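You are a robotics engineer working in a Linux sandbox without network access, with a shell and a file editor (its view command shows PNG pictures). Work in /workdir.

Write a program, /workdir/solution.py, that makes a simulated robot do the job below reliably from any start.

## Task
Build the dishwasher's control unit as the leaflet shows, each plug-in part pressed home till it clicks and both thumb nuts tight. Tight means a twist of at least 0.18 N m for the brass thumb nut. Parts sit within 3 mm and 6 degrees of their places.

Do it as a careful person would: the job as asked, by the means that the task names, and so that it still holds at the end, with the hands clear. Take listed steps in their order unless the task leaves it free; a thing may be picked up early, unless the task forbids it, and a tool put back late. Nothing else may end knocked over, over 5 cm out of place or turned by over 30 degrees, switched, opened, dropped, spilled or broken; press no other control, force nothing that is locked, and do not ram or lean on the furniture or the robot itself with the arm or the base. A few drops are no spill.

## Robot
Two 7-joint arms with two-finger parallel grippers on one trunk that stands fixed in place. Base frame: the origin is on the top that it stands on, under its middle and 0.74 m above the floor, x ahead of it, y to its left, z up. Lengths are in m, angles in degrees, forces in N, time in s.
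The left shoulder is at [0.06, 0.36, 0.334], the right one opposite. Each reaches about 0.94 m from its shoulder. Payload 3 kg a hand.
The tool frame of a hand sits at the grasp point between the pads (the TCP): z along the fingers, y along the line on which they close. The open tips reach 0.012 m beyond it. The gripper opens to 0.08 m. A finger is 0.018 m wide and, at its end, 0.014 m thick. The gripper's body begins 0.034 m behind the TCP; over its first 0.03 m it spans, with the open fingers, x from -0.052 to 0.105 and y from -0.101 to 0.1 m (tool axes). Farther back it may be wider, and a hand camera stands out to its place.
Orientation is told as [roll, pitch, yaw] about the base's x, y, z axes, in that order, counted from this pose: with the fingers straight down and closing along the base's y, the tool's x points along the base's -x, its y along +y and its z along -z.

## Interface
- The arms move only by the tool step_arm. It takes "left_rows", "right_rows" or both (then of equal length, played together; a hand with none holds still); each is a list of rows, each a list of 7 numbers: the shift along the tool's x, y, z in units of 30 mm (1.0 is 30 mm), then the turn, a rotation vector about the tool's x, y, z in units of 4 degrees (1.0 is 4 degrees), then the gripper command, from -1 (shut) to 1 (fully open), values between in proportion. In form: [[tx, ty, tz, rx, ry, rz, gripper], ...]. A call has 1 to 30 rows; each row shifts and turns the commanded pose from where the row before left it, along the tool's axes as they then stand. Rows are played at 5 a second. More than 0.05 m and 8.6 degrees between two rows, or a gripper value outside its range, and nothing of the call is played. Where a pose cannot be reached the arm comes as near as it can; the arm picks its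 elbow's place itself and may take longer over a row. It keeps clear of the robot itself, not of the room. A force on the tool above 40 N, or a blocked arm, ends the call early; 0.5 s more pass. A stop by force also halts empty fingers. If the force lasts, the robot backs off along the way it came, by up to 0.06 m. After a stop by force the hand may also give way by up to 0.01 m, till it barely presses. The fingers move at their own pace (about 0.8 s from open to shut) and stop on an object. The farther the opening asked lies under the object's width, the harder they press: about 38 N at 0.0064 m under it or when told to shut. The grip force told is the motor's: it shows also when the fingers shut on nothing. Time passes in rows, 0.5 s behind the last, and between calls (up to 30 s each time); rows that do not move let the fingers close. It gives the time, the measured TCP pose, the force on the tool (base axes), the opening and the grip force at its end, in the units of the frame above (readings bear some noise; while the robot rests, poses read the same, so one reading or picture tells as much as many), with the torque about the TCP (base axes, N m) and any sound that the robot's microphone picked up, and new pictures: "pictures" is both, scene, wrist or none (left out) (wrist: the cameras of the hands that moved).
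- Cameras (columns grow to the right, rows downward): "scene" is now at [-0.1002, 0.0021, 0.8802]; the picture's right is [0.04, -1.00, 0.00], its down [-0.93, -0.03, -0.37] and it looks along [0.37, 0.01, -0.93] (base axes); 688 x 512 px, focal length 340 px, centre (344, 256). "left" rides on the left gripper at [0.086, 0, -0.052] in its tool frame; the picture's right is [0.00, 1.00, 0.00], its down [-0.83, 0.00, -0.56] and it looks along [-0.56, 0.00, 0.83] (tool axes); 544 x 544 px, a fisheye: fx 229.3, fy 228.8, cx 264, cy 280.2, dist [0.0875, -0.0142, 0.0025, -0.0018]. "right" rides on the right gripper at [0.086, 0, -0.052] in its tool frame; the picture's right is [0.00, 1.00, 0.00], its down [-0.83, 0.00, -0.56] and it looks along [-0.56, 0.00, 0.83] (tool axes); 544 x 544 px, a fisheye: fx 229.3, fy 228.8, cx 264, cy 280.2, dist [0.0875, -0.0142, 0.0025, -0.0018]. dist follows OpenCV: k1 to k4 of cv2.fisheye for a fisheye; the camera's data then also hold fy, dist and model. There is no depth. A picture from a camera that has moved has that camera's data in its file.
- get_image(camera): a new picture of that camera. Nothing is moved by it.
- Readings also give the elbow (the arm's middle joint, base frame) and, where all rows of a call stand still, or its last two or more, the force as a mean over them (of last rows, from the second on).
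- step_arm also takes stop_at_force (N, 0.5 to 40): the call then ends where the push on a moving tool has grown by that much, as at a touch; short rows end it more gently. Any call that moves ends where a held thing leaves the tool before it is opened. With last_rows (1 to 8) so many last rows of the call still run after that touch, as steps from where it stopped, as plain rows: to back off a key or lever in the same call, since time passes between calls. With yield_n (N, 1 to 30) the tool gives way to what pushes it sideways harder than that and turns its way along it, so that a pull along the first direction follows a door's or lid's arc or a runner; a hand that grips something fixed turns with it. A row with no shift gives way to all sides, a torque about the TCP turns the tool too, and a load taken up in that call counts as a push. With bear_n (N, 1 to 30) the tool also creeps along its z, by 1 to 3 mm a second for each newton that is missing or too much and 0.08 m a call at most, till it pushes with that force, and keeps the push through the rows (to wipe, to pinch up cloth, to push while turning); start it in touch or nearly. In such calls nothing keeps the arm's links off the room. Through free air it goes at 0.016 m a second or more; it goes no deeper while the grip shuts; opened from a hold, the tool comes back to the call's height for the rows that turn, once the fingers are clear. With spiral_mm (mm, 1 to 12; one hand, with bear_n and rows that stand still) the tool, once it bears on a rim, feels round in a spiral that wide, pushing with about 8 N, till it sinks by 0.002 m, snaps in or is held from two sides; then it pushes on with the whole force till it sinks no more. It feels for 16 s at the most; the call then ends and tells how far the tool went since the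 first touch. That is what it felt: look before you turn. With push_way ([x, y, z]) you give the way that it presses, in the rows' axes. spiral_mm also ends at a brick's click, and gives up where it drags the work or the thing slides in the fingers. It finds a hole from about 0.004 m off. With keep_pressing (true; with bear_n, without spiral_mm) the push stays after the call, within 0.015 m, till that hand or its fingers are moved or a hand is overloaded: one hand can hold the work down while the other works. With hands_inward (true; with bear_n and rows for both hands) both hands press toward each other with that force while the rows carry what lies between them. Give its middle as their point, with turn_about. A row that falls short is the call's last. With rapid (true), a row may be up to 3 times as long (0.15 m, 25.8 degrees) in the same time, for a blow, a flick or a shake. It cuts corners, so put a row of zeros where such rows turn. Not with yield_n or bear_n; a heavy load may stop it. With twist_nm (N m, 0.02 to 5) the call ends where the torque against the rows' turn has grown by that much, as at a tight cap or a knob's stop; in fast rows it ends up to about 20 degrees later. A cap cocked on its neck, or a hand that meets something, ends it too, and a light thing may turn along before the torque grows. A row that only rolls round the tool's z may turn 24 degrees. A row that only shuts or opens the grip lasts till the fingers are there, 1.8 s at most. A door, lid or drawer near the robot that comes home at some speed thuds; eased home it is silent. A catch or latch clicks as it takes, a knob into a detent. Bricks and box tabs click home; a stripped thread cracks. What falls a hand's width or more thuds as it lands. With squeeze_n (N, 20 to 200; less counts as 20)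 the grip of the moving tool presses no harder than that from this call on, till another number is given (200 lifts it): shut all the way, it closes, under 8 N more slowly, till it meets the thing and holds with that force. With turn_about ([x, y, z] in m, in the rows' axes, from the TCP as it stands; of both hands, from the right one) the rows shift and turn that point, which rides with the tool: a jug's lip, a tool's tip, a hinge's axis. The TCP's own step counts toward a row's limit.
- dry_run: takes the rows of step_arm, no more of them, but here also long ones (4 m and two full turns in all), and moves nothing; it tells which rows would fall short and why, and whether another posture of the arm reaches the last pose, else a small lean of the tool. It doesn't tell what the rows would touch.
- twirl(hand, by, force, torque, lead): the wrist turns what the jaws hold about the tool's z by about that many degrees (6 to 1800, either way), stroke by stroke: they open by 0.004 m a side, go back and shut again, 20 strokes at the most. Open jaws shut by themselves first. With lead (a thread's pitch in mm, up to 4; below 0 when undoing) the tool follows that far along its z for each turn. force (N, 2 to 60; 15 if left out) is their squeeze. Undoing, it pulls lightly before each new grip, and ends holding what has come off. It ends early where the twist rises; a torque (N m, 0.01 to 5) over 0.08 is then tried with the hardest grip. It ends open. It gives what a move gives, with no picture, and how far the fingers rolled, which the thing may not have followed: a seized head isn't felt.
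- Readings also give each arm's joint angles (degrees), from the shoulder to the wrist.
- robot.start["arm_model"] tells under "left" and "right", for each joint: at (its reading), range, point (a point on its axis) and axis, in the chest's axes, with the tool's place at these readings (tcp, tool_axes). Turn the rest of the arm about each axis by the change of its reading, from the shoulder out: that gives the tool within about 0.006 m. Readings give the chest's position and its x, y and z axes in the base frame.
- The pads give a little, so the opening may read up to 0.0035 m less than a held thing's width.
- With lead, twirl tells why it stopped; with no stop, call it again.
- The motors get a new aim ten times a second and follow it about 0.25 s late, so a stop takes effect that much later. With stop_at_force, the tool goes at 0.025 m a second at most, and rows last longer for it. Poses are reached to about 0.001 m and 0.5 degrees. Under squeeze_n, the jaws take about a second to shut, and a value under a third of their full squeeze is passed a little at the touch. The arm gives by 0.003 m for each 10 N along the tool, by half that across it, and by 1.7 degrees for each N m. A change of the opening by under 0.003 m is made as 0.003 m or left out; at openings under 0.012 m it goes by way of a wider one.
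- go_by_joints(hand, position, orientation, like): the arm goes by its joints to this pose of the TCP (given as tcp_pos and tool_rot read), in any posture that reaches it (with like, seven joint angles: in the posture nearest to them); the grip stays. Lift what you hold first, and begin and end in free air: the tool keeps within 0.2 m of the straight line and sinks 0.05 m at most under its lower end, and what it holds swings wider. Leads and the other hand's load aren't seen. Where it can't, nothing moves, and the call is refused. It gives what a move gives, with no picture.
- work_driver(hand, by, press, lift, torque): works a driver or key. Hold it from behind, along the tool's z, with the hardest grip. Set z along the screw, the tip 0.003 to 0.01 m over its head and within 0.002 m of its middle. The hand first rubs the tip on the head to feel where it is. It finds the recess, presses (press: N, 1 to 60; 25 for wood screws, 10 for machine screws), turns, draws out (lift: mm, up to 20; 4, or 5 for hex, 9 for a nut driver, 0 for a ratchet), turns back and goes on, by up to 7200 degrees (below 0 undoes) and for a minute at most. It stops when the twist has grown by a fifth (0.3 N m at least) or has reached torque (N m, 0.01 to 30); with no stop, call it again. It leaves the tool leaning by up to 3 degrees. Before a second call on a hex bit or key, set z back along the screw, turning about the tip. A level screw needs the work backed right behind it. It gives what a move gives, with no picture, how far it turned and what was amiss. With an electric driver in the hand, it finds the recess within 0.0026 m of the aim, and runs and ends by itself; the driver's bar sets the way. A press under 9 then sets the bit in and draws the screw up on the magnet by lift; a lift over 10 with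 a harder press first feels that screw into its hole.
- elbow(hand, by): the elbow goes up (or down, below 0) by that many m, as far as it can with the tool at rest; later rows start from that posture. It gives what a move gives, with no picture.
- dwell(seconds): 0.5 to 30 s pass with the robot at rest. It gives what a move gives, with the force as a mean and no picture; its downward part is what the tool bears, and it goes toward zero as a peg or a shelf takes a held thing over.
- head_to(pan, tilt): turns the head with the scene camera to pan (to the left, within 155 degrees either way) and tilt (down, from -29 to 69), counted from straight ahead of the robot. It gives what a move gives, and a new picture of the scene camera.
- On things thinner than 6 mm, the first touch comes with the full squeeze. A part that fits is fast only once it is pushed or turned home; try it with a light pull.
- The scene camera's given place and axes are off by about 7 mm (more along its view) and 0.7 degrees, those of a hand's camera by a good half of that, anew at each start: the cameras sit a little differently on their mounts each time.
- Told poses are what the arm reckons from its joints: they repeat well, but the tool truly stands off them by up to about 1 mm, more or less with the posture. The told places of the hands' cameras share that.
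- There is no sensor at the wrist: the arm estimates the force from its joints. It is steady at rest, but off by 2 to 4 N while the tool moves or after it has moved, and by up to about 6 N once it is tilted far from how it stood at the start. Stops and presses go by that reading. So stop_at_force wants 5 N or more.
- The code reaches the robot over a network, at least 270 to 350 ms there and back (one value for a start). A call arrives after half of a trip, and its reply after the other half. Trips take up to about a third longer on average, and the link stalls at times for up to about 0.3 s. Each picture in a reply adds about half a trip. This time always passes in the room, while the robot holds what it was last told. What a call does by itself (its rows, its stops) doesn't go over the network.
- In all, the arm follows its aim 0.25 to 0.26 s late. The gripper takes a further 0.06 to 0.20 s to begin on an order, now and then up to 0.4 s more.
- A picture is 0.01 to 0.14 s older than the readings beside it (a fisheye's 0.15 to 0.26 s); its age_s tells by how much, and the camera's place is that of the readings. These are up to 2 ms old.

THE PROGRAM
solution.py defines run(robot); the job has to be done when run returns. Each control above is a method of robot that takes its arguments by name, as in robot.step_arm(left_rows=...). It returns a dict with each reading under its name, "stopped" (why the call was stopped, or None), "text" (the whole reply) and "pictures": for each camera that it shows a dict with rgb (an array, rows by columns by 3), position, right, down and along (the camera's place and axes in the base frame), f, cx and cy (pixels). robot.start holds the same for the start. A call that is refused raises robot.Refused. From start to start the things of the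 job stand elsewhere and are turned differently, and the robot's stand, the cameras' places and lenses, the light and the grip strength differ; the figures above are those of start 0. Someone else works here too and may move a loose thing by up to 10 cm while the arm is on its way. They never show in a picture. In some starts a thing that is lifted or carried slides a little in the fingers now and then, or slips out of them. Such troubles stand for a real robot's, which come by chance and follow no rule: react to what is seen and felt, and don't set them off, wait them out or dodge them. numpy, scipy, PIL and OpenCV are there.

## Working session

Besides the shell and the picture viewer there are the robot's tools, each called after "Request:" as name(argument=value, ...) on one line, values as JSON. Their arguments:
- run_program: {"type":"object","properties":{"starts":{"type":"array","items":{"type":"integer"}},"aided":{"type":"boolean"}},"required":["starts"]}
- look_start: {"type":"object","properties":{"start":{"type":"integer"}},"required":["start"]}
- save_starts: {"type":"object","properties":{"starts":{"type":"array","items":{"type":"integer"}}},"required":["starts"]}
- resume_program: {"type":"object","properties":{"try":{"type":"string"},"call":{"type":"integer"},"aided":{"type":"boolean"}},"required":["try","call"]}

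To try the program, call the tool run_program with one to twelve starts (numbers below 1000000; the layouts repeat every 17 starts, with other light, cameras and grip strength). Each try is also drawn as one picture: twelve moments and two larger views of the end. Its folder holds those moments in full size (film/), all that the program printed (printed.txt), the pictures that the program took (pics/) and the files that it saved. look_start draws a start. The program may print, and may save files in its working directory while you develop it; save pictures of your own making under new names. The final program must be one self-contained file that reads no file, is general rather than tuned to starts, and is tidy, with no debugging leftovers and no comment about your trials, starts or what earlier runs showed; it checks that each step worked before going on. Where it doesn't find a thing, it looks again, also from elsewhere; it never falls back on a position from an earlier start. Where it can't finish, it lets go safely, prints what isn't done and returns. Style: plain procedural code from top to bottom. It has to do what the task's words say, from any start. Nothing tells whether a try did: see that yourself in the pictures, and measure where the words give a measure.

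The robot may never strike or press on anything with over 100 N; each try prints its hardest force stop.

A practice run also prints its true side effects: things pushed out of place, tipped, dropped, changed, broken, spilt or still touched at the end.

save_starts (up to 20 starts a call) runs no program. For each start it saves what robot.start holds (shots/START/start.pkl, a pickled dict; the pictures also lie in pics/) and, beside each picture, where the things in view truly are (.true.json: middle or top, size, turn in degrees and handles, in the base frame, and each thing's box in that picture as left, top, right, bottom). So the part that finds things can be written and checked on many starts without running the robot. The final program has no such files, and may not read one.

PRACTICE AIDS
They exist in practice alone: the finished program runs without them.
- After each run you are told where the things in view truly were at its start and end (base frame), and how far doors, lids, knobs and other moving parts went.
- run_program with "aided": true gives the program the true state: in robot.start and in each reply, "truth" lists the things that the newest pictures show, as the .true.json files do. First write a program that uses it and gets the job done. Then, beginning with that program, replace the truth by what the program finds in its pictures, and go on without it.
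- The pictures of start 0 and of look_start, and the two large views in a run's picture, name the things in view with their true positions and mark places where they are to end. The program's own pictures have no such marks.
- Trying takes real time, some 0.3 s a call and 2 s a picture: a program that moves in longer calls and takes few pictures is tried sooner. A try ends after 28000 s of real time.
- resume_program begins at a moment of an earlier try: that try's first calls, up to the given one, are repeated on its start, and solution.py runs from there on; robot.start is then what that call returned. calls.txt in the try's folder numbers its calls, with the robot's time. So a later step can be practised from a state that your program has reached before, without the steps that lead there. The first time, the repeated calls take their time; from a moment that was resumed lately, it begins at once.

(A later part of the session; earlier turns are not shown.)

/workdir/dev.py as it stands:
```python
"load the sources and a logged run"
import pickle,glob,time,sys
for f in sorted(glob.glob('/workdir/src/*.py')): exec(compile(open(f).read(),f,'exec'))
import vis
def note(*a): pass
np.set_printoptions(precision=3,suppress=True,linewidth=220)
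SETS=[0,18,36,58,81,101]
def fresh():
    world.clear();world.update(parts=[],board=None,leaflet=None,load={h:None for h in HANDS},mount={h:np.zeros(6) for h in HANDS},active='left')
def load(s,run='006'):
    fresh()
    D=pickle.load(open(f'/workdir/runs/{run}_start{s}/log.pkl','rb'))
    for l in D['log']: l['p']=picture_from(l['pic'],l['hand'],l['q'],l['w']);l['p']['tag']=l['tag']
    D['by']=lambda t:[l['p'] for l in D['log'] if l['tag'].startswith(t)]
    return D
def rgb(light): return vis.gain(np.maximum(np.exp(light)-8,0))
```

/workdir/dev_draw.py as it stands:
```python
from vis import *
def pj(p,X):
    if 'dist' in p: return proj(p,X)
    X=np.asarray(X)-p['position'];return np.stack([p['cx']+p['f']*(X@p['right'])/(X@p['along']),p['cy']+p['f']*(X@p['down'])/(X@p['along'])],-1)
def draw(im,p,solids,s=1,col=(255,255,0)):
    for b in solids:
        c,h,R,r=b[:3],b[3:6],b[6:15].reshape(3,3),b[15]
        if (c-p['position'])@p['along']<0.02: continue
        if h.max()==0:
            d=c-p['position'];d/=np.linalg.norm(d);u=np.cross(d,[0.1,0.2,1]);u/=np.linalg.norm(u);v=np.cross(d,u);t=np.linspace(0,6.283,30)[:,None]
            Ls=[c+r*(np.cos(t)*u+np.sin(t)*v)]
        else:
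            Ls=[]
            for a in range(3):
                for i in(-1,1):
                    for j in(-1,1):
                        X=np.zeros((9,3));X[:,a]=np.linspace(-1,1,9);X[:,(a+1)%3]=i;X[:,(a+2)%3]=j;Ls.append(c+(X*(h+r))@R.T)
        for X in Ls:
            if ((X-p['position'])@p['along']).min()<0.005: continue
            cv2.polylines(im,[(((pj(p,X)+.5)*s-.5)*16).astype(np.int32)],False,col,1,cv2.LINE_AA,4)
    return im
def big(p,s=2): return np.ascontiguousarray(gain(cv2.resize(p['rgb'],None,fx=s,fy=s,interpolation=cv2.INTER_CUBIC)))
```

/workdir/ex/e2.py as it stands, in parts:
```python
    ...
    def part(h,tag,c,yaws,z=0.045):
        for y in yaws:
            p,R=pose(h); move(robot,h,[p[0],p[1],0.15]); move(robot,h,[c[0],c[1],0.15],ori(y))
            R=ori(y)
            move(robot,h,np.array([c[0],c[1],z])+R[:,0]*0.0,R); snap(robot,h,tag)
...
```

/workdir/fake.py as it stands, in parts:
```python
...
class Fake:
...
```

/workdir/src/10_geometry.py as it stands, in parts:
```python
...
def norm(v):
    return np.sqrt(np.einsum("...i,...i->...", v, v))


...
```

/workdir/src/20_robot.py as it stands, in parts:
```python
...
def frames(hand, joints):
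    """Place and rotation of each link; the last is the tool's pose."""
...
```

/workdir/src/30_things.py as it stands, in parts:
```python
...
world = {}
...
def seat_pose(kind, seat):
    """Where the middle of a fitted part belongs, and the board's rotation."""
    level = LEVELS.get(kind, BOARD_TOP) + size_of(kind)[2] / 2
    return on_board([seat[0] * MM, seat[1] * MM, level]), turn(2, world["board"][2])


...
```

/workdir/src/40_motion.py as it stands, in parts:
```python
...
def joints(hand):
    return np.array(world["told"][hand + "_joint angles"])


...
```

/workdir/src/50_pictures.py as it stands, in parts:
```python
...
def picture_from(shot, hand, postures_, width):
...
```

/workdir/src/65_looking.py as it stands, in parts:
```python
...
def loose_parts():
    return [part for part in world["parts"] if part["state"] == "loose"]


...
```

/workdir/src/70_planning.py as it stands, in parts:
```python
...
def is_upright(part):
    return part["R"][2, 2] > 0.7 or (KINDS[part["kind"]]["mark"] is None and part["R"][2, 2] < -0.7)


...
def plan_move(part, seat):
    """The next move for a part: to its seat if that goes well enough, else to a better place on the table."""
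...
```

```bash
cd /workdir; cat > lg.sh <<'E'
#!/bin/bash
# lg.sh run [width] -> notes, hard stops and sounds only
grep -E "#|STOP|heard|REFUSED|Error|File" runs/$1/log.txt | grep -vE "checkpoint|touch $|touch \{'stops|# (refit|down|board \[)" | sed -E "s/ r [-0-9.,]+ F/ F/; s/ T [-0-9.,]+//; s/push_w=\[[^]]*\]//; s/ +/ /g; s/'stops so far[^}]*//" | cut -c1-${2:-200}
E
echo 18; ./lg.sh 010_start18 | sed -n '/plan/,$p'; echo 20; ./lg.sh 010_start20 | sed -n '/plan/,$p' | uniq -c | head -40; echo 24; ./lg.sh 010_start24 | sed -n '/plan/,$p'
```

```text
18
 # plan buzzer (36, 52) [ 0.456 -0.373 0.01 ] [0. 0. 1.] ('right', True, (1.7))
 # first stop [1.465 0.328 5.498]
77 182s step_ r (7, -1.0) bear_n=14.0 spiral=4 p 243.9,30.1,39.8 F -2,-2,2 w 20.3 STOP: stopped in row 7 (right hand): it sank and bears again, or is held from two sides; the commanded pose is now the
 # spiral [2.965 2.128 2.198]
79 187s step_ r (7, -1.0) bear_n=22.0 p 243.5,29.8,38.6 F -1,-6,21 w 20.3 {'heard': 'snap'}
 # pressed True [2.565 1.828 0.998]
88 go_by_joints right REFUSED it found no way there; nothing moved
90 go_by_joints right REFUSED it found no way there; nothing moved
92 go_by_joints right REFUSED it found no way there; nothing moved
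94 go_by_joints right REFUSED it found no way there; nothing moved
96 go_by_joints right REFUSED it found no way there; nothing moved
 # plan capacitor (-18, 52) [ 0.226 -0.484 0.014] [-0.5 0.8 0. ] ('right', False, (4.3))
 # plan capacitor (-18, 52) [ 0.288 -0.324 0.014] [-0.5 -0.9 0. ] ('right', False, (5.0))
118 go_by_joints right REFUSED it found no way there; nothing moved
120 go_by_joints right REFUSED it found no way there; nothing moved
130 go_by_joints right REFUSED it found no way there; nothing moved
131 go_by_joints right REFUSED it found no way there; nothing moved
132 go_by_joints right REFUSED it found no way there; nothing moved
134 go_by_joints right REFUSED it found no way there; nothing moved
135 go_by_joints right REFUSED it found no way there; nothing moved
 # put back False
136 go_by_joints right REFUSED it found no way there; nothing moved
138 go_by_joints right REFUSED it found no way there; nothing moved
140 go_by_joints right REFUSED it found no way there; nothing moved
142 go_by_joints right REFUSED it found no way there; nothing moved
144 go_by_joints right REFUSED it found no way there; nothing moved
145 go_by_joints right REFUSED it found no way there; nothing moved
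146 go_by_joints right REFUSED it found no way there; nothing moved
20
      1  # plan buzzer (36, 52) [ 0.477 -0.265 0.01 ] [0. 0. 1.] ('right', True, (1.9))
      1  # first stop [ 0.23 -0.424 5.801]
      1 78 172s step_ r (7, -1.0) bear_n=14.0 spiral=4 p 333.6,-11.2,37.1 F 1,-0,2 w 20.7 STOP: stopped in row 7 (right hand): it sank and bears again, or is held from two sides; the commanded pose is now the
      1  # spiral [-1.47 -0.024 -0.199]
      1  # pressed True [-1.47 -0.024 -0.199]
      1  # plan capacitor (-18, 52) [ 0.267 -0.329 0.014] [ 0.6 -0.8 -0. ] ('right', False, (1.5))
      1  # plan capacitor (-18, 52) [ 0.289 -0.3 0.022] [-0. -0. 1.] ('left', True, (0.6))
      1  # first stop [-0.465 0.147 5.6 ]
      1 126 284s step_ l (7, -1.0) bear_n=14.0 spiral=4 p 336.9,42.8,54.4 F 1,-2,1 w 26.9 STOP: stopped in row 7 (left hand): it sank and bears again, or is held from two sides; the commanded pose is now the 
      1  # spiral [2.335 1.147 3.5 ]
      1 128 288s step_ l (7, -1.0) bear_n=22.0 p 336.7,42.5,51.8 F -3,5,21 w 26.9 {'heard': 'snap'}
      1  # pressed True [2.135 0.847 0.9 ]
      1  # plan program module (88, 50) [0.27 0.431 0.008] [-0.9 -0.4 -0. ] ('left', False, (4.8))
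      1  # plan program module (88, 50) [0.266 0.375 0.008] [-1. -0. -0.] ('right', False, (2.9))
      1 166 390s step_ r (14, 0.2) stop_a=7.0 p 265.3,374.0,14.7 F -1,0,3 w 47.8 STOP: stopped in row 14 (right hand): the force on the tool passed its limit at 40 N (the readings are from after the stop); th
      1  # plan program module (88, 50) [0.29 0.326 0.008] [-0.5 0.9 -0. ] ('left', False, (10.0))
      1  # no route False
     17  # plan program module (88, 50) [0.29 0.326 0.008] [-0.5 0.9 -0. ] None
24
 # plan buzzer (36, 52) [ 0.236 -0.177 0.01 ] [0. 0. 1.] ('left', True, (1.8))
 # first stop [0.3 0.478 5. ]
75 166s step_ l (7, -1.0) bear_n=14.0 spiral=4 p 236.5,-12.8,38.3 F 2,0,3 w 20.7 STOP: stopped in row 7 (left hand): it sank and bears again, or is held from two sides; the commanded pose is now the m
 # spiral [-1.5 -0.022 1.4 ]
77 170s step_ l (7, -1.0) bear_n=22.0 p 236.7,-12.7,36.9 F -2,5,20 w 20.7 {'heard': 'snap'}
 # pressed True [-1.3 0.078 -0. ]
 # gone capacitor [ 0.351 -0.183 0.014]
 # plan capacitor (-18, 52) [ 0.351 -0.183 0.014] [1. 0. 0.] None
 # found capacitor [ 0.272 -0.174 0.014] [-1. 0.3 0. ] 1.56
 # plan capacitor (-18, 52) [ 0.273 -0.174 0.014] [-1. 0.3 0. ] ('left', False, (0.9))
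 # gone capacitor [ 0.265 -0.2 0.014]
 # found capacitor [ 0.273 -0.217 0.014] [0.9 0.5 0. ] 1.24
 # plan capacitor (-18, 52) [ 0.273 -0.217 0.014] [0.9 0.5 0. ] ('right', False, (1.3))
125 go_by_joints right REFUSED it found no way there; nothing moved
 # plan capacitor (-18, 52) [ 0.272 -0.217 0.022] [-0. -0. 1.] ('left', True, (0.8))
149 311s step_ l (23, -1.0) p 226.1,39.7,116.6 F 1,-1,1 w 0.0 STOP: stopped in row 11 (left hand): the held thing left the tool; the commanded pose is now the measured one 
 # first stop [ 0.899 -0.506 21.9 ]
152 320s step_ l (7, -1.0) bear_n=22.0 p 225.5,37.7,68.5 F -3,-1,20 w 0.0 {'heard': 'snap'}
 # pressed True [-0.401 -0.706 16.9 ]
 # lost [0.226 0.038 0.051]
```

```bash
cd /workdir && for s in 26 29; do echo == $s; ./lg.sh 010_start$s 120 | sed -n '/plan/,$p' | grep -vE "spiral=|bear_n|twirl [rl]" | sed -E 's/\(-?[0-9]+, -?[0-9]+\) //; s/ # //; s/go_by_joints (left|right) REFUSED.*/REF/; s/\[ *(-?[0-9]+\.[0-9]?)[0-9]* +(-?[0-9]+\.[0-9]?)[0-9]* +(-?[0-9]+\.[0-9]?)[0-9]* *\]$/\1,\2,\3/; s/first stop/fs/; s/pressed/pr/; s/spiral/sp/' | tr '\n' ';' | sed 's/;plan/\nplan/g'; echo; done
```

```text
== 26
plan buzzer [ 0.267 -0.217 0.01 ] [0. 0. 1.] ('left', True, (1.8));fs -0.3,-0.6,4.6;sp -0.9,-1.3,1.5;pr True -0.8,-1.0,-0.4
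plan capacitor [ 0.315 -0.147 0.014] [-0.7 -0.7 -0. ] ('left', False, (1.2));blocked 0.3,-0.1,6.9
plan capacitor [ 0.314 -0.146 0.014] [-0.6 -0.8 -0. ] ('left', False, (3.4))
plan capacitor [ 0.29 -0.149 0.022] [-0. 0. 1.] ('left', True, (0.4));fs -0.2,-0.0,5.5;sp -2.4,-1.7,2.6;pr True -1.6,-2.0,0.1
plan program module [0.54 0.383 0.008] [-0.4 0.9 0. ] ('left', False, (2.4));139 293s step_ l (6, -1.0) p 536.8,389.3,59.6 F 1,-2,-2 w 9.6 STOP: stopped in row 4 (left hand): the held thing left th;lost 0.5,0.3,0.0;found program module [0.543 0.389 0.008] [-0.5 0.8 0. ] 1.56
plan program module [0.544 0.389 0.008] [-0.5 0.8 0. ] ('left', False, (2.3))
plan program module [0.515 0.403 0.016] [-0. 0. 1.] ('left', True, (0.3));fs 0.7,-1.0,5.;sp 0.5,-1.2,2.9;pr True 0.4,-1.4,-0.3
plan small relay [0.318 0.304 0.01 ] [-1. 0.2 0. ] ('right', False, (1.5))
plan small relay [0.391 0.3 0.01 ] [-0.9 0.5 0. ] ('right', False, (6.9));gone small relay 0.3,0.3,0.0;found small relay [0.481 0.338 0.01 ] [-0.9 0.5 0. ] 1.39;gone spacer 0.2,0.3,0.0
plan small relay [0.326 0.381 0.01 ] [0.1 1. 0. ] ('left', False, (4.8));246 REF;found spacer [0.254 0.355 0.026] [0. 0. 1.] 1.54
plan small relay [0.291 0.326 0.013] [-0. 0. 1.] ('right', True, (5.8));fs -0.4,-0.1,7.5;sp -2.4,0.2,2.3;pr True -2.6,0.5,-0.
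plan small relay [0.482 0.339 0.01 ] [-0.9 0.5 0. ] ('left', False, (3.8));296 REF
plan small relay [0.34 0.302 0.013] [ 0. -0. 1.] ('right', True, (4.2));fs -0.3,-0.0,5.7;sp -0.8,0.4,3.8;pr True -0.6,2.1,0.0
plan small relay [0.397 0.481 0.01 ] [-0.4 0.9 0. ] ('left', False, (2.0))
plan small relay [0.399 0.483 0.013] [-0. 0. 1.] ('left', True, (0.7));fs 0.5,-0.1,5.6;sp 0.2,-0.5,4.5;pr True 0.1,-0.7,0.3
plan heater relay [0.29 0.442 0.015] [0. 0. 1.] ('left', False, (2.9))
plan heater relay [0.339 0.302 0.015] [0. 0. 1.] ('right', True, (2.9));fs -0.5,0.2,5.4;sp -1.4,0.8,3.5;pr False -1.7,3.0,-0.3;finger tips True 2.1,-2.8,13.3
plan yellow fuse [ 0.144 -0.13 0.006] [-1. -0.2 0. ] ('left', False, (5.9));no route True
plan yellow fuse [ 0.144 -0.13 0.006] [-1. -0.2 0. ] ('right', False, (7.1));437 REF;439 REF;440 REF;441 REF;442 REF;put back False
plan yellow fuse [ 0.146 -0.131 0.006] [-1. -0.2 0. ] ('right', False, (7.0));460 REF;461 REF;462 REF;463 REF;465 REF;put back False
plan yellow fuse [ 0.145 -0.132 0.006] [-0.9 -0.3 0. ] ('left', False, (0.9))
plan yellow fuse [ 0.389 -0.199 0.006] [ 0. -1. 0.] ('right', False, (4.5))
plan yellow fuse [ 0.366 -0.174 0.012] [0. 0. 1.] ('right', True, (1.0));fs -0.3,-0.2,5.4;sp -0.2,-1.2,3.5;pr True -0.2,-1.0,0.
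plan red fuse [ 0.31 -0.36 0.006] [1. 0.2 0. ] ('right', False, (3.7))
plan red fuse [ 0.342 -0.125 0.012] [-0. -0. 1.] ('right', True, (0.9));fs -0.7,-0.1,5.8;sp -0.4,-0.7,3.8;pr True -0.4,-0.3,-0.6
plan blue jumper [ 0.17 -0.223 0.007] [-0.8 0.6 0. ] ('left', False, (2.1));wrong width 0.0297;found blue jumper [ 0.169 -0.222 0.007] [-0.8 0.6 0. ] 1.45
plan blue jumper [ 0.169 -0.222 0.007] [-0.8 0.6 0. ] ('left', False, (2.3));wrong width 0.0294;found blue jumper [ 0.173 -0.225 0.007] [-0.8 0.6 0. ] 1.52
plan blue jumper [ 0.173 -0.225 0.007] [-0.8 0.6 0. ] ('left', False, (2.3));wrong width 0.0294;found blue jumper [ 0.175 -0.227 0.007] [-0.8 0.6 0. ] 1.48
plan blue jumper [ 0.175 -0.227 0.007] [-0.8 0.6 0. ] ('left', False, (2.3));wrong width 0.0297;found blue jumper [ 0.179 -0.228 0.007] [-0.8 0.6 0. ] 1.49
plan blue jumper [ 0.179 -0.228 0.007] [-0.8 0.6 0. ] ('left', False, (2.3));wrong width 0.0294;found blue jumper [ 0.181 -0.229 0.007] [-0.8 0.5 0. ] 1.45
plan blue jumper [ 0.181 -0.229 0.007] [-0.8 0.5 0. ] ('left', False, (2.3));wrong width 0.0297;found blue jumper [ 0.184 -0.231 0.007] [0.5 0.9 0. ] 1.47
plan blue jumper [ 0.184 -0.23 0.007] [-0.9 0.5 0. ] ('left', False, (2.3))
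plan blue jumper [ 0.219 -0.145 0.007] [-0.1 -1. 0. ] ('left', False, (4.0));709 REF
plan blue jumper [ 0.218 -0.143 0.011] [-0. -0. 1.] ('left', True, (1.6));fs 0.4,-0.3,5.2;sp 0.6,-1.0,0.2;pr True 0.6,-1.0,0.2
plan white jumper [ 0.32 -0.281 0.007] [-0. 1. 0.] ('left', False, (3.0))
plan white jumper [ 0.317 -0.147 0.011] [ 0. -0. 1.] ('left', True, (1.6));fs -0.0,-0.1,4.9;sp -1.1,-0.9,0.4;pr True -1.1,-0.9,0.4
plan spacer [0.45 0.197 0.026] [0. 0. 1.] ('right', True, (0.6))
plan spacer [0.453 0.193 0.026] [0. 0. 1.] ('right', True, (0.3));fs 0.3,0.1,51.0;sp 0.3,-2.2,-0.2
plan spacer [0.254 0.355 0.026] [0. 0. 1.] ('right', False, (1.7));799 REF;801 REF;803 REF;805 REF;807 REF;no route False
plan spacer [0.254 0.355 0.026] [0. 0. 1.] ('right', False, (1.8));819 1688s step_ r (21, -1.0) p 314.6,300.1,113.1 F 1,1,2 w 0.0 STOP: stopped in row 3 (right hand): the held thing left ;lost 0.3,0.3,0.0;found spacer [0.316 0.3 0.026] [0. 0. 1.] 1.34
plan spacer [0.316 0.3 0.026] [0. 0. 1.] ('right', True, (0.6));fs -0.9,0.4,27.9;sp -1.8,0.4,0.3
plan guard [0.457 0.011 0.014] [0. 0. 1.] ('right', True, (0.2));fs 0.0,0.5,-0.0
plan thumb nut [0.146 0.049 0.006] [0. 0. 1.] ('right', True, (1.1));fs 0.1,0.2,16.3;sp -1.3,0.6,5.9;twirl 1.5 -0.5,-2.1,4.4;twirl 3.0 -0.9,-1.5,2.2;twirl 4.5 -0.9,-1.5,0.6;twirl 6.0 -0.8,-2.4,-0.4;twirl 6.1 -1.1,0.5,-0.3
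plan thumb nut [ 0.485 -0.248 0.006] [0. 0. 1.] ('right', True, (0.5));fs -0.1,1.0,15.3;sp 0.3,0.9,6.4;twirl 1.5 -1.1,-0.1,4.5;twirl 3.0 -0.7,0.1,3.4;twirl 4.5 -1.3,-0.1,1.9;twirl 6.0 -1.7,-0.4,0.1;twirl 6.7 -1.3,-0.1,-0.2;
== 29
plan buzzer [ 0.185 -0.194 0.01 ] [0. 0. 1.] None;found buzzer [ 0.097 -0.158 0.01 ] [0. 0. 1.] 1.31
plan buzzer [ 0.097 -0.158 0.01 ] [0. 0. 1.] ('left', True, (2.4));fs -0.6,-0.7,4.8;sp -1.2,0.0,0.2;pr True -1.2,0.0,0.2
plan capacitor [ 0.144 -0.086 0.014] [-0.2 1. 0. ] ('left', False, (0.6))
plan capacitor [ 0.142 -0.149 0.014] [0. 1. 0.] ('right', False, (3.2))
plan capacitor [0.115 0.15 0.022] [-0. 0. 1.] ('right', True, (0.7));fs -0.4,0.3,5.1;sp 0.2,0.1,3.8;pr True 0.4,0.5,0.1
plan program module [0.299 0.222 0.008] [-0.1 1. 0. ] ('right', False, (2.4))
plan program module [0.265 0.226 0.008] [ 0.9 -0.5 0. ] ('left', False, (4.1))
plan program module [0.29 0.275 0.016] [ 0. -0. 1.] ('right', True, (0.8));fs 0.2,-0.1,5.4;sp 0.1,-1.2,4.3;pr True 0.1,-0.8,-0.1
plan small relay [0.441 0.171 0.01 ] [-0.2 1. 0. ] ('right', False, (3.7))
plan small relay [0.268 0.224 0.01 ] [ 0.9 -0.5 0. ] ('right', False, (0.4))
plan small relay [0.265 0.226 0.01 ] [ 0.9 -0.5 0. ] ('left', False, (5.5))
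plan small relay [0.292 0.274 0.013] [-0. 0. 1.] ('right', True, (5.4));fs -0.4,-0.0,5.4;sp -0.3,-0.9,4.;pr True -0.1,-1.0,-0.2;296 REF;298 REF;300 REF;302 REF;304 REF
plan small relay [0.244 0.421 0.01 ] [-0.3 0.9 0. ] ('left', False, (3.6))
plan small relay [0.291 0.326 0.013] [-0. -0. 1.] ('right', True, (4.2));fs -0.0,-0.1,5.5;sp -1.1,-0.1,4.1;pr True -1.1,-0.1,0.7
plan small relay [0.406 0.438 0.01 ] [0.5 0.8 0. ] ('left', False, (1.7))
plan small relay [0.416 0.425 0.013] [0. 0. 1.] ('left', True, (0.6));fs -0.3,-0.5,5.5;sp -1.3,-0.7,3.7;pr True -1.0,-0.8,0.1
plan heater relay [0.482 0.295 0.015] [0. 0. 1.] ('left', True, (2.8));fs -0.8,-0.1,5.7;sp -1.9,-0.4,3.9;pr True -1.8,-0.5,0.2
plan yellow fuse [ 0.495 -0.308 0.006] [ 0.5 -0.8 -0. ] ('right', False, (3.1))
plan yellow fuse [ 0.495 -0.309 0.012] [-0. 0. 1.] ('right', True, (0.8));fs -0.6,0.0,7.7;sp -0.3,-0.6,3.7;pr True -0.3,-0.1,-0.1
plan red fuse [ 0.236 -0.251 0.006] [-0.9 0.5 0. ] ('right', False, (7.8));468 REF;470 REF;472 REF;474 REF;475 REF;no route False
plan red fuse [ 0.236 -0.251 0.006] [-0.9 0.5 0. ] ('left', False, (1.2))
plan red fuse [ 0.241 -0.226 0.006] [-0. -1. 0.] ('right', False, (7.0));499 REF;501 REF;503 REF;blocked 0.6,-0.0,60.2
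plan red fuse [ 0.241 -0.227 0.006] [ 0. -1. 0.] ('left', False, (1.0));511 REF
plan red fuse [ 0.242 -0.228 0.006] [ 1. -0. 0.] ('left', False, (0.8))
plan red fuse [ 0.243 -0.228 0.006] [-0. 1. 0.] ('left', False, (1.8))
plan red fuse [ 0.242 -0.224 0.006] [ 0.9 -0.5 0. ] ('left', False, (6.4))
plan red fuse [0.291 0.3 0.012] [-0. 0. 1.] ('right', True, (1.4));fs -0.2,-0.3,5.3;sp -0.1,-1.6,3.0;pr True -0.2,-1.4,-0.1
plan blue jumper [ 0.358 -0.325 0.007] [ 1. 0.3 -0. ] ('right', False, (2.9))
plan blue jumper [ 0.341 -0.326 0.011] [-0. 0. 1.] ('left', True, (1.8));fs -0.0,-0.2,1.4;pr True -0.1,-0.3,0.2
plan white jumper [ 0.395 -0.246 0.007] [ 0.7 -0.7 -0. ] ('right', False, (3.5))
plan white jumper [ 0.415 -0.3 0.011] [-0. 0. 1.] ('right', True, (1.8));fs 0.2,0.3,1.4;pr True 0.0,0.1,0.2
plan spacer [0.352 0.233 0.026] [0. 0. 1.] ('right', True, (0.4));fs -0.2,-0.3,13.4;sp 1.1,-3.6,-0.1
plan spacer [0.437 0.234 0.026] [0. 0. 1.] ('left', True, (0.6));fs -0.4,-0.1,70.0;sp -1.4,1.6,0.0
plan guard [ 0.459 -0.023 0.014] [0. 0. 1.] ('left', True, (0.3));fs 0.5,0.4,18.1;sp -0.6,0.5,-0.4
plan thumb nut [ 0.34 -0.237 0.006] [0. 0. 1.] ('left', True, (1.7));board None;put back True;found thumb nut [ 0.341 -0.241 0.006] [0. 0. 1.] 1.23
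plan thumb nut [ 0.341 -0.241 0.006] [0. 0. 1.] ('left', True, (1.7));board None;fs 0.3,-0.2,16.7;sp -0.1,-2.7,6.2;twirl 1.5 -0.6,-0.7,5.8;twirl 3.0 -0.2,-1.2,2.;twirl 4.5 -0.2,-1.3,1.8;twirl 6.0 -0.5,-0.9,0.6;twirl 6.1 -0.4,-2.6,-0.6
plan thumb nut [ 0.249 -0.312 0.006] [0. 0. 1.] ('left', True, (1.6));blocked 17.3,-0.1,17.6
plan thumb nut [ 0.249 -0.311 0.006] [0. 0. 1.] ('left', True, (1.6));fs -0.3,-0.2,6.8;twirl 1.5 -2.5,2.4,5.2;twirl 3.0 -3.4,2.5,3.5;twirl 4.5 -2.8,3.0,1.9;twirl 6.0 -2.8,2.8,0.1;twirl 6.7 -1.9,3.3,0.4;
```

```bash
cd /workdir
cat > cp.py <<'E'
"load a dev checkpoint into world, with a Fake robot"
exec(open('/workdir/shot.py').read())
from fake import Fake
def cp(run,call,pics=False):
    f=max(f for f in glob.glob(f'/workdir/runs/{run}/cp/*.pkl') if int(f[-8:-4])<=call)
    w,shots,_=pickle.load(open(f,'rb'));fresh();numbers=w.pop('pictures');world.update(w);world['pictures']=[]
    F=Fake(globals(),0);F.t=dict(world['told']);world['robot']=F
    for n in numbers if pics else []:
        r=pickle.load(open(shots[n],'rb'));p=picture_from(r['shot'],r['hand'],r['q'],r['w']);p['number']=n;world['pictures'].append(p)
    return world['steps'][0]
E
cat > t8.py <<'E'
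exec(open('/workdir/cp.py').read())
np.set_printoptions(precision=0)
for run,call in (('010_start18',117),('010_start26',436),('010_start26',459),('010_start26',798),('010_start29',467),('010_start29',498)):
    kind,seat=cp(run,call);ch=sorted([p for p in loose_parts() if p['kind']==kind],key=lambda part:(not is_upright(part),norm(part['p']-seat_pose(kind,seat)[0])))
    pl=plan_move(ch[0],seat);h=pl['hand']
    print(run,call,kind,h,round(pl['cost'],1),'now',joints(h),'before',pl['before'],frames(h,pl['before'])[6][0]*1000,'after',pl['after'],frames(h,pl['after'])[6][0]*1000)
E
python3 t8.py; grep -B1 -A1 REFUSED runs/010_start18/log.txt | grep -v "^--" | cut -c1-75 | sed -n 1,40p
```

```text
010_start18 117 capacitor right 5.0 now [ 24.   1.  -1. 164. -30.  53. -12.] before [-102.   37.   51.  167. -137.   -6.   22.] [ 288. -324.   85.] after [-10.  10.   7. 156.  23.  67.   8.] [ 270. -303.   87.]
010_start26 436 yellow fuse right 7.1 now [-57. -15.   2. 125.   0.  70. -55.] before [  -1.  -44.   97.  163. -132.  -12. -140.] [ 135. -131.   83.] after [  2.  22.  18. 138.  37.  66.  22.] [ 350. -131.   86.]
010_start26 459 yellow fuse right 7.0 now [  -0.  -42.   96.  165. -132.   -9. -144.] before [  -1.  -42.   98.  163. -138.   -9. -136.] [ 138. -133.   83.] after [ -3.  20.  24. 143.  37.  63.  22.] [ 325. -131.   86.]
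010_start26 798 spacer right 1.7 now [ 58.  25.   9. 113.  -5.  42.  99.] before [ 36.  59.  49.  86. -47.  47.  -8.] [254. 355. 113.] after [ 64.  38.   7. 102. -13.  30.  20.] [290. 300. 114.]
010_start29 467 red fuse right 7.6 now [ 48.   9.  15. 152.  -5.  18.  68.] before [ 147.   42.  -80.  166. -145.  -11. -120.] [ 232. -247.   82.] after [-23.  26.  14. 129.  37.  69.  24.] [ 470. -310.   85.]
010_start29 498 red fuse right 7.0 now [-52. -15.  -2. 125.  -1.  70. -54.] before [ -74.   35.   48.  167. -139.   -8.   20.] [ 241. -235.   83.] after [-22.  26.  13. 129.  37.  70.  24.] [ 471. -310.   86.]
87 210s go_by r   p 407.5,-411.0,192.1 r 27.8,-34.1,21.7 F 0,0,-1 T 0.04,-0
88 go_by_joints right REFUSED it found no way there; nothing moved
89 212s go_by r   p 407.9,-410.5,242.4 r 28.1,-34.1,21.6 F -0,-0,0 T -0.09,
90 go_by_joints right REFUSED it found no way there; nothing moved
91 214s go_by r   p 408.0,-410.7,292.5 r 28.0,-34.1,21.6 F -1,0,-0 T 0.07,-
92 go_by_joints right REFUSED it found no way there; nothing moved
93 215s go_by r   p 408.6,-410.7,342.7 r 28.1,-34.2,21.6 F -1,0,0 T -0.10,0
94 go_by_joints right REFUSED it found no way there; nothing moved
95 217s go_by r   p 409.1,-410.8,391.6 r 28.0,-34.1,21.6 F 1,-0,0 T -0.09,0
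96 go_by_joints right REFUSED it found no way there; nothing moved
97 220s go_by r   p 426.6,-591.3,223.1 r -25.1,0.7,35.8 F -1,0,2 T 0.13,-0.
117 264s go_by r   p 475.4,-846.5,362.8 r -48.6,-13.9,-9.9 F 1,3,-1 T -0.02
118 go_by_joints right REFUSED it found no way there; nothing moved
119 266s go_by r   p 465.3,-760.5,247.5 r -46.4,0.6,25.4 F 1,-0,1 T 0.23,0.
120 go_by_joints right REFUSED it found no way there; nothing moved
121 269s go_by r   p 466.1,-759.6,296.9 r -46.6,0.7,25.4 F -1,1,-1 T -0.04,
129 282s step_ r (6, -1.0)  p 287.8,-323.7,85.7 r 0.1,-35.1,61.3 F -0,-1,-1
130 go_by_joints right REFUSED it found no way there; nothing moved
131 go_by_joints right REFUSED it found no way there; nothing moved
132 go_by_joints right REFUSED it found no way there; nothing moved
133 286s go_by r   p 309.4,-584.9,156.9 r -18.6,-19.7,49.7 F -1,1,-1 T 0.04
134 go_by_joints right REFUSED it found no way there; nothing moved
135 go_by_joints right REFUSED it found no way there; nothing moved
   # put back False
136 go_by_joints right REFUSED it found no way there; nothing moved
137 290s go_by r   p 333.0,-593.1,142.1 r -20.3,-8.2,56.7 F -1,0,1 T 0.02,0
138 go_by_joints right REFUSED it found no way there; nothing moved
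139 291s go_by r   p 349.2,-600.5,140.0 r -22.2,-2.6,59.9 F -2,-1,-0 T 0.00
140 go_by_joints right REFUSED it found no way there; nothing moved
141 293s go_by r   p 359.3,-603.7,138.9 r -23.4,0.3,61.7 F -3,-0,0 T 0.09,-
142 go_by_joints right REFUSED it found no way there; nothing moved
143 294s go_by r   p 364.9,-605.5,140.7 r -24.3,1.5,62.7 F -2,-0,-0 T 0.07,
144 go_by_joints right REFUSED it found no way there; nothing moved
   # checkpoint call 144 cpu 45 [('capacitor', (-18, 52))]
   # checkpoint call 144 cpu 45 [('capacitor', (-18, 52))]
145 go_by_joints right REFUSED it found no way there; nothing moved
146 go_by_joints right REFUSED it found no way there; nothing moved
147 298s go_by r   p 352.7,-826.3,295.1 r -38.4,20.2,12.9 F 1,1,-1 T 0.14,0
```

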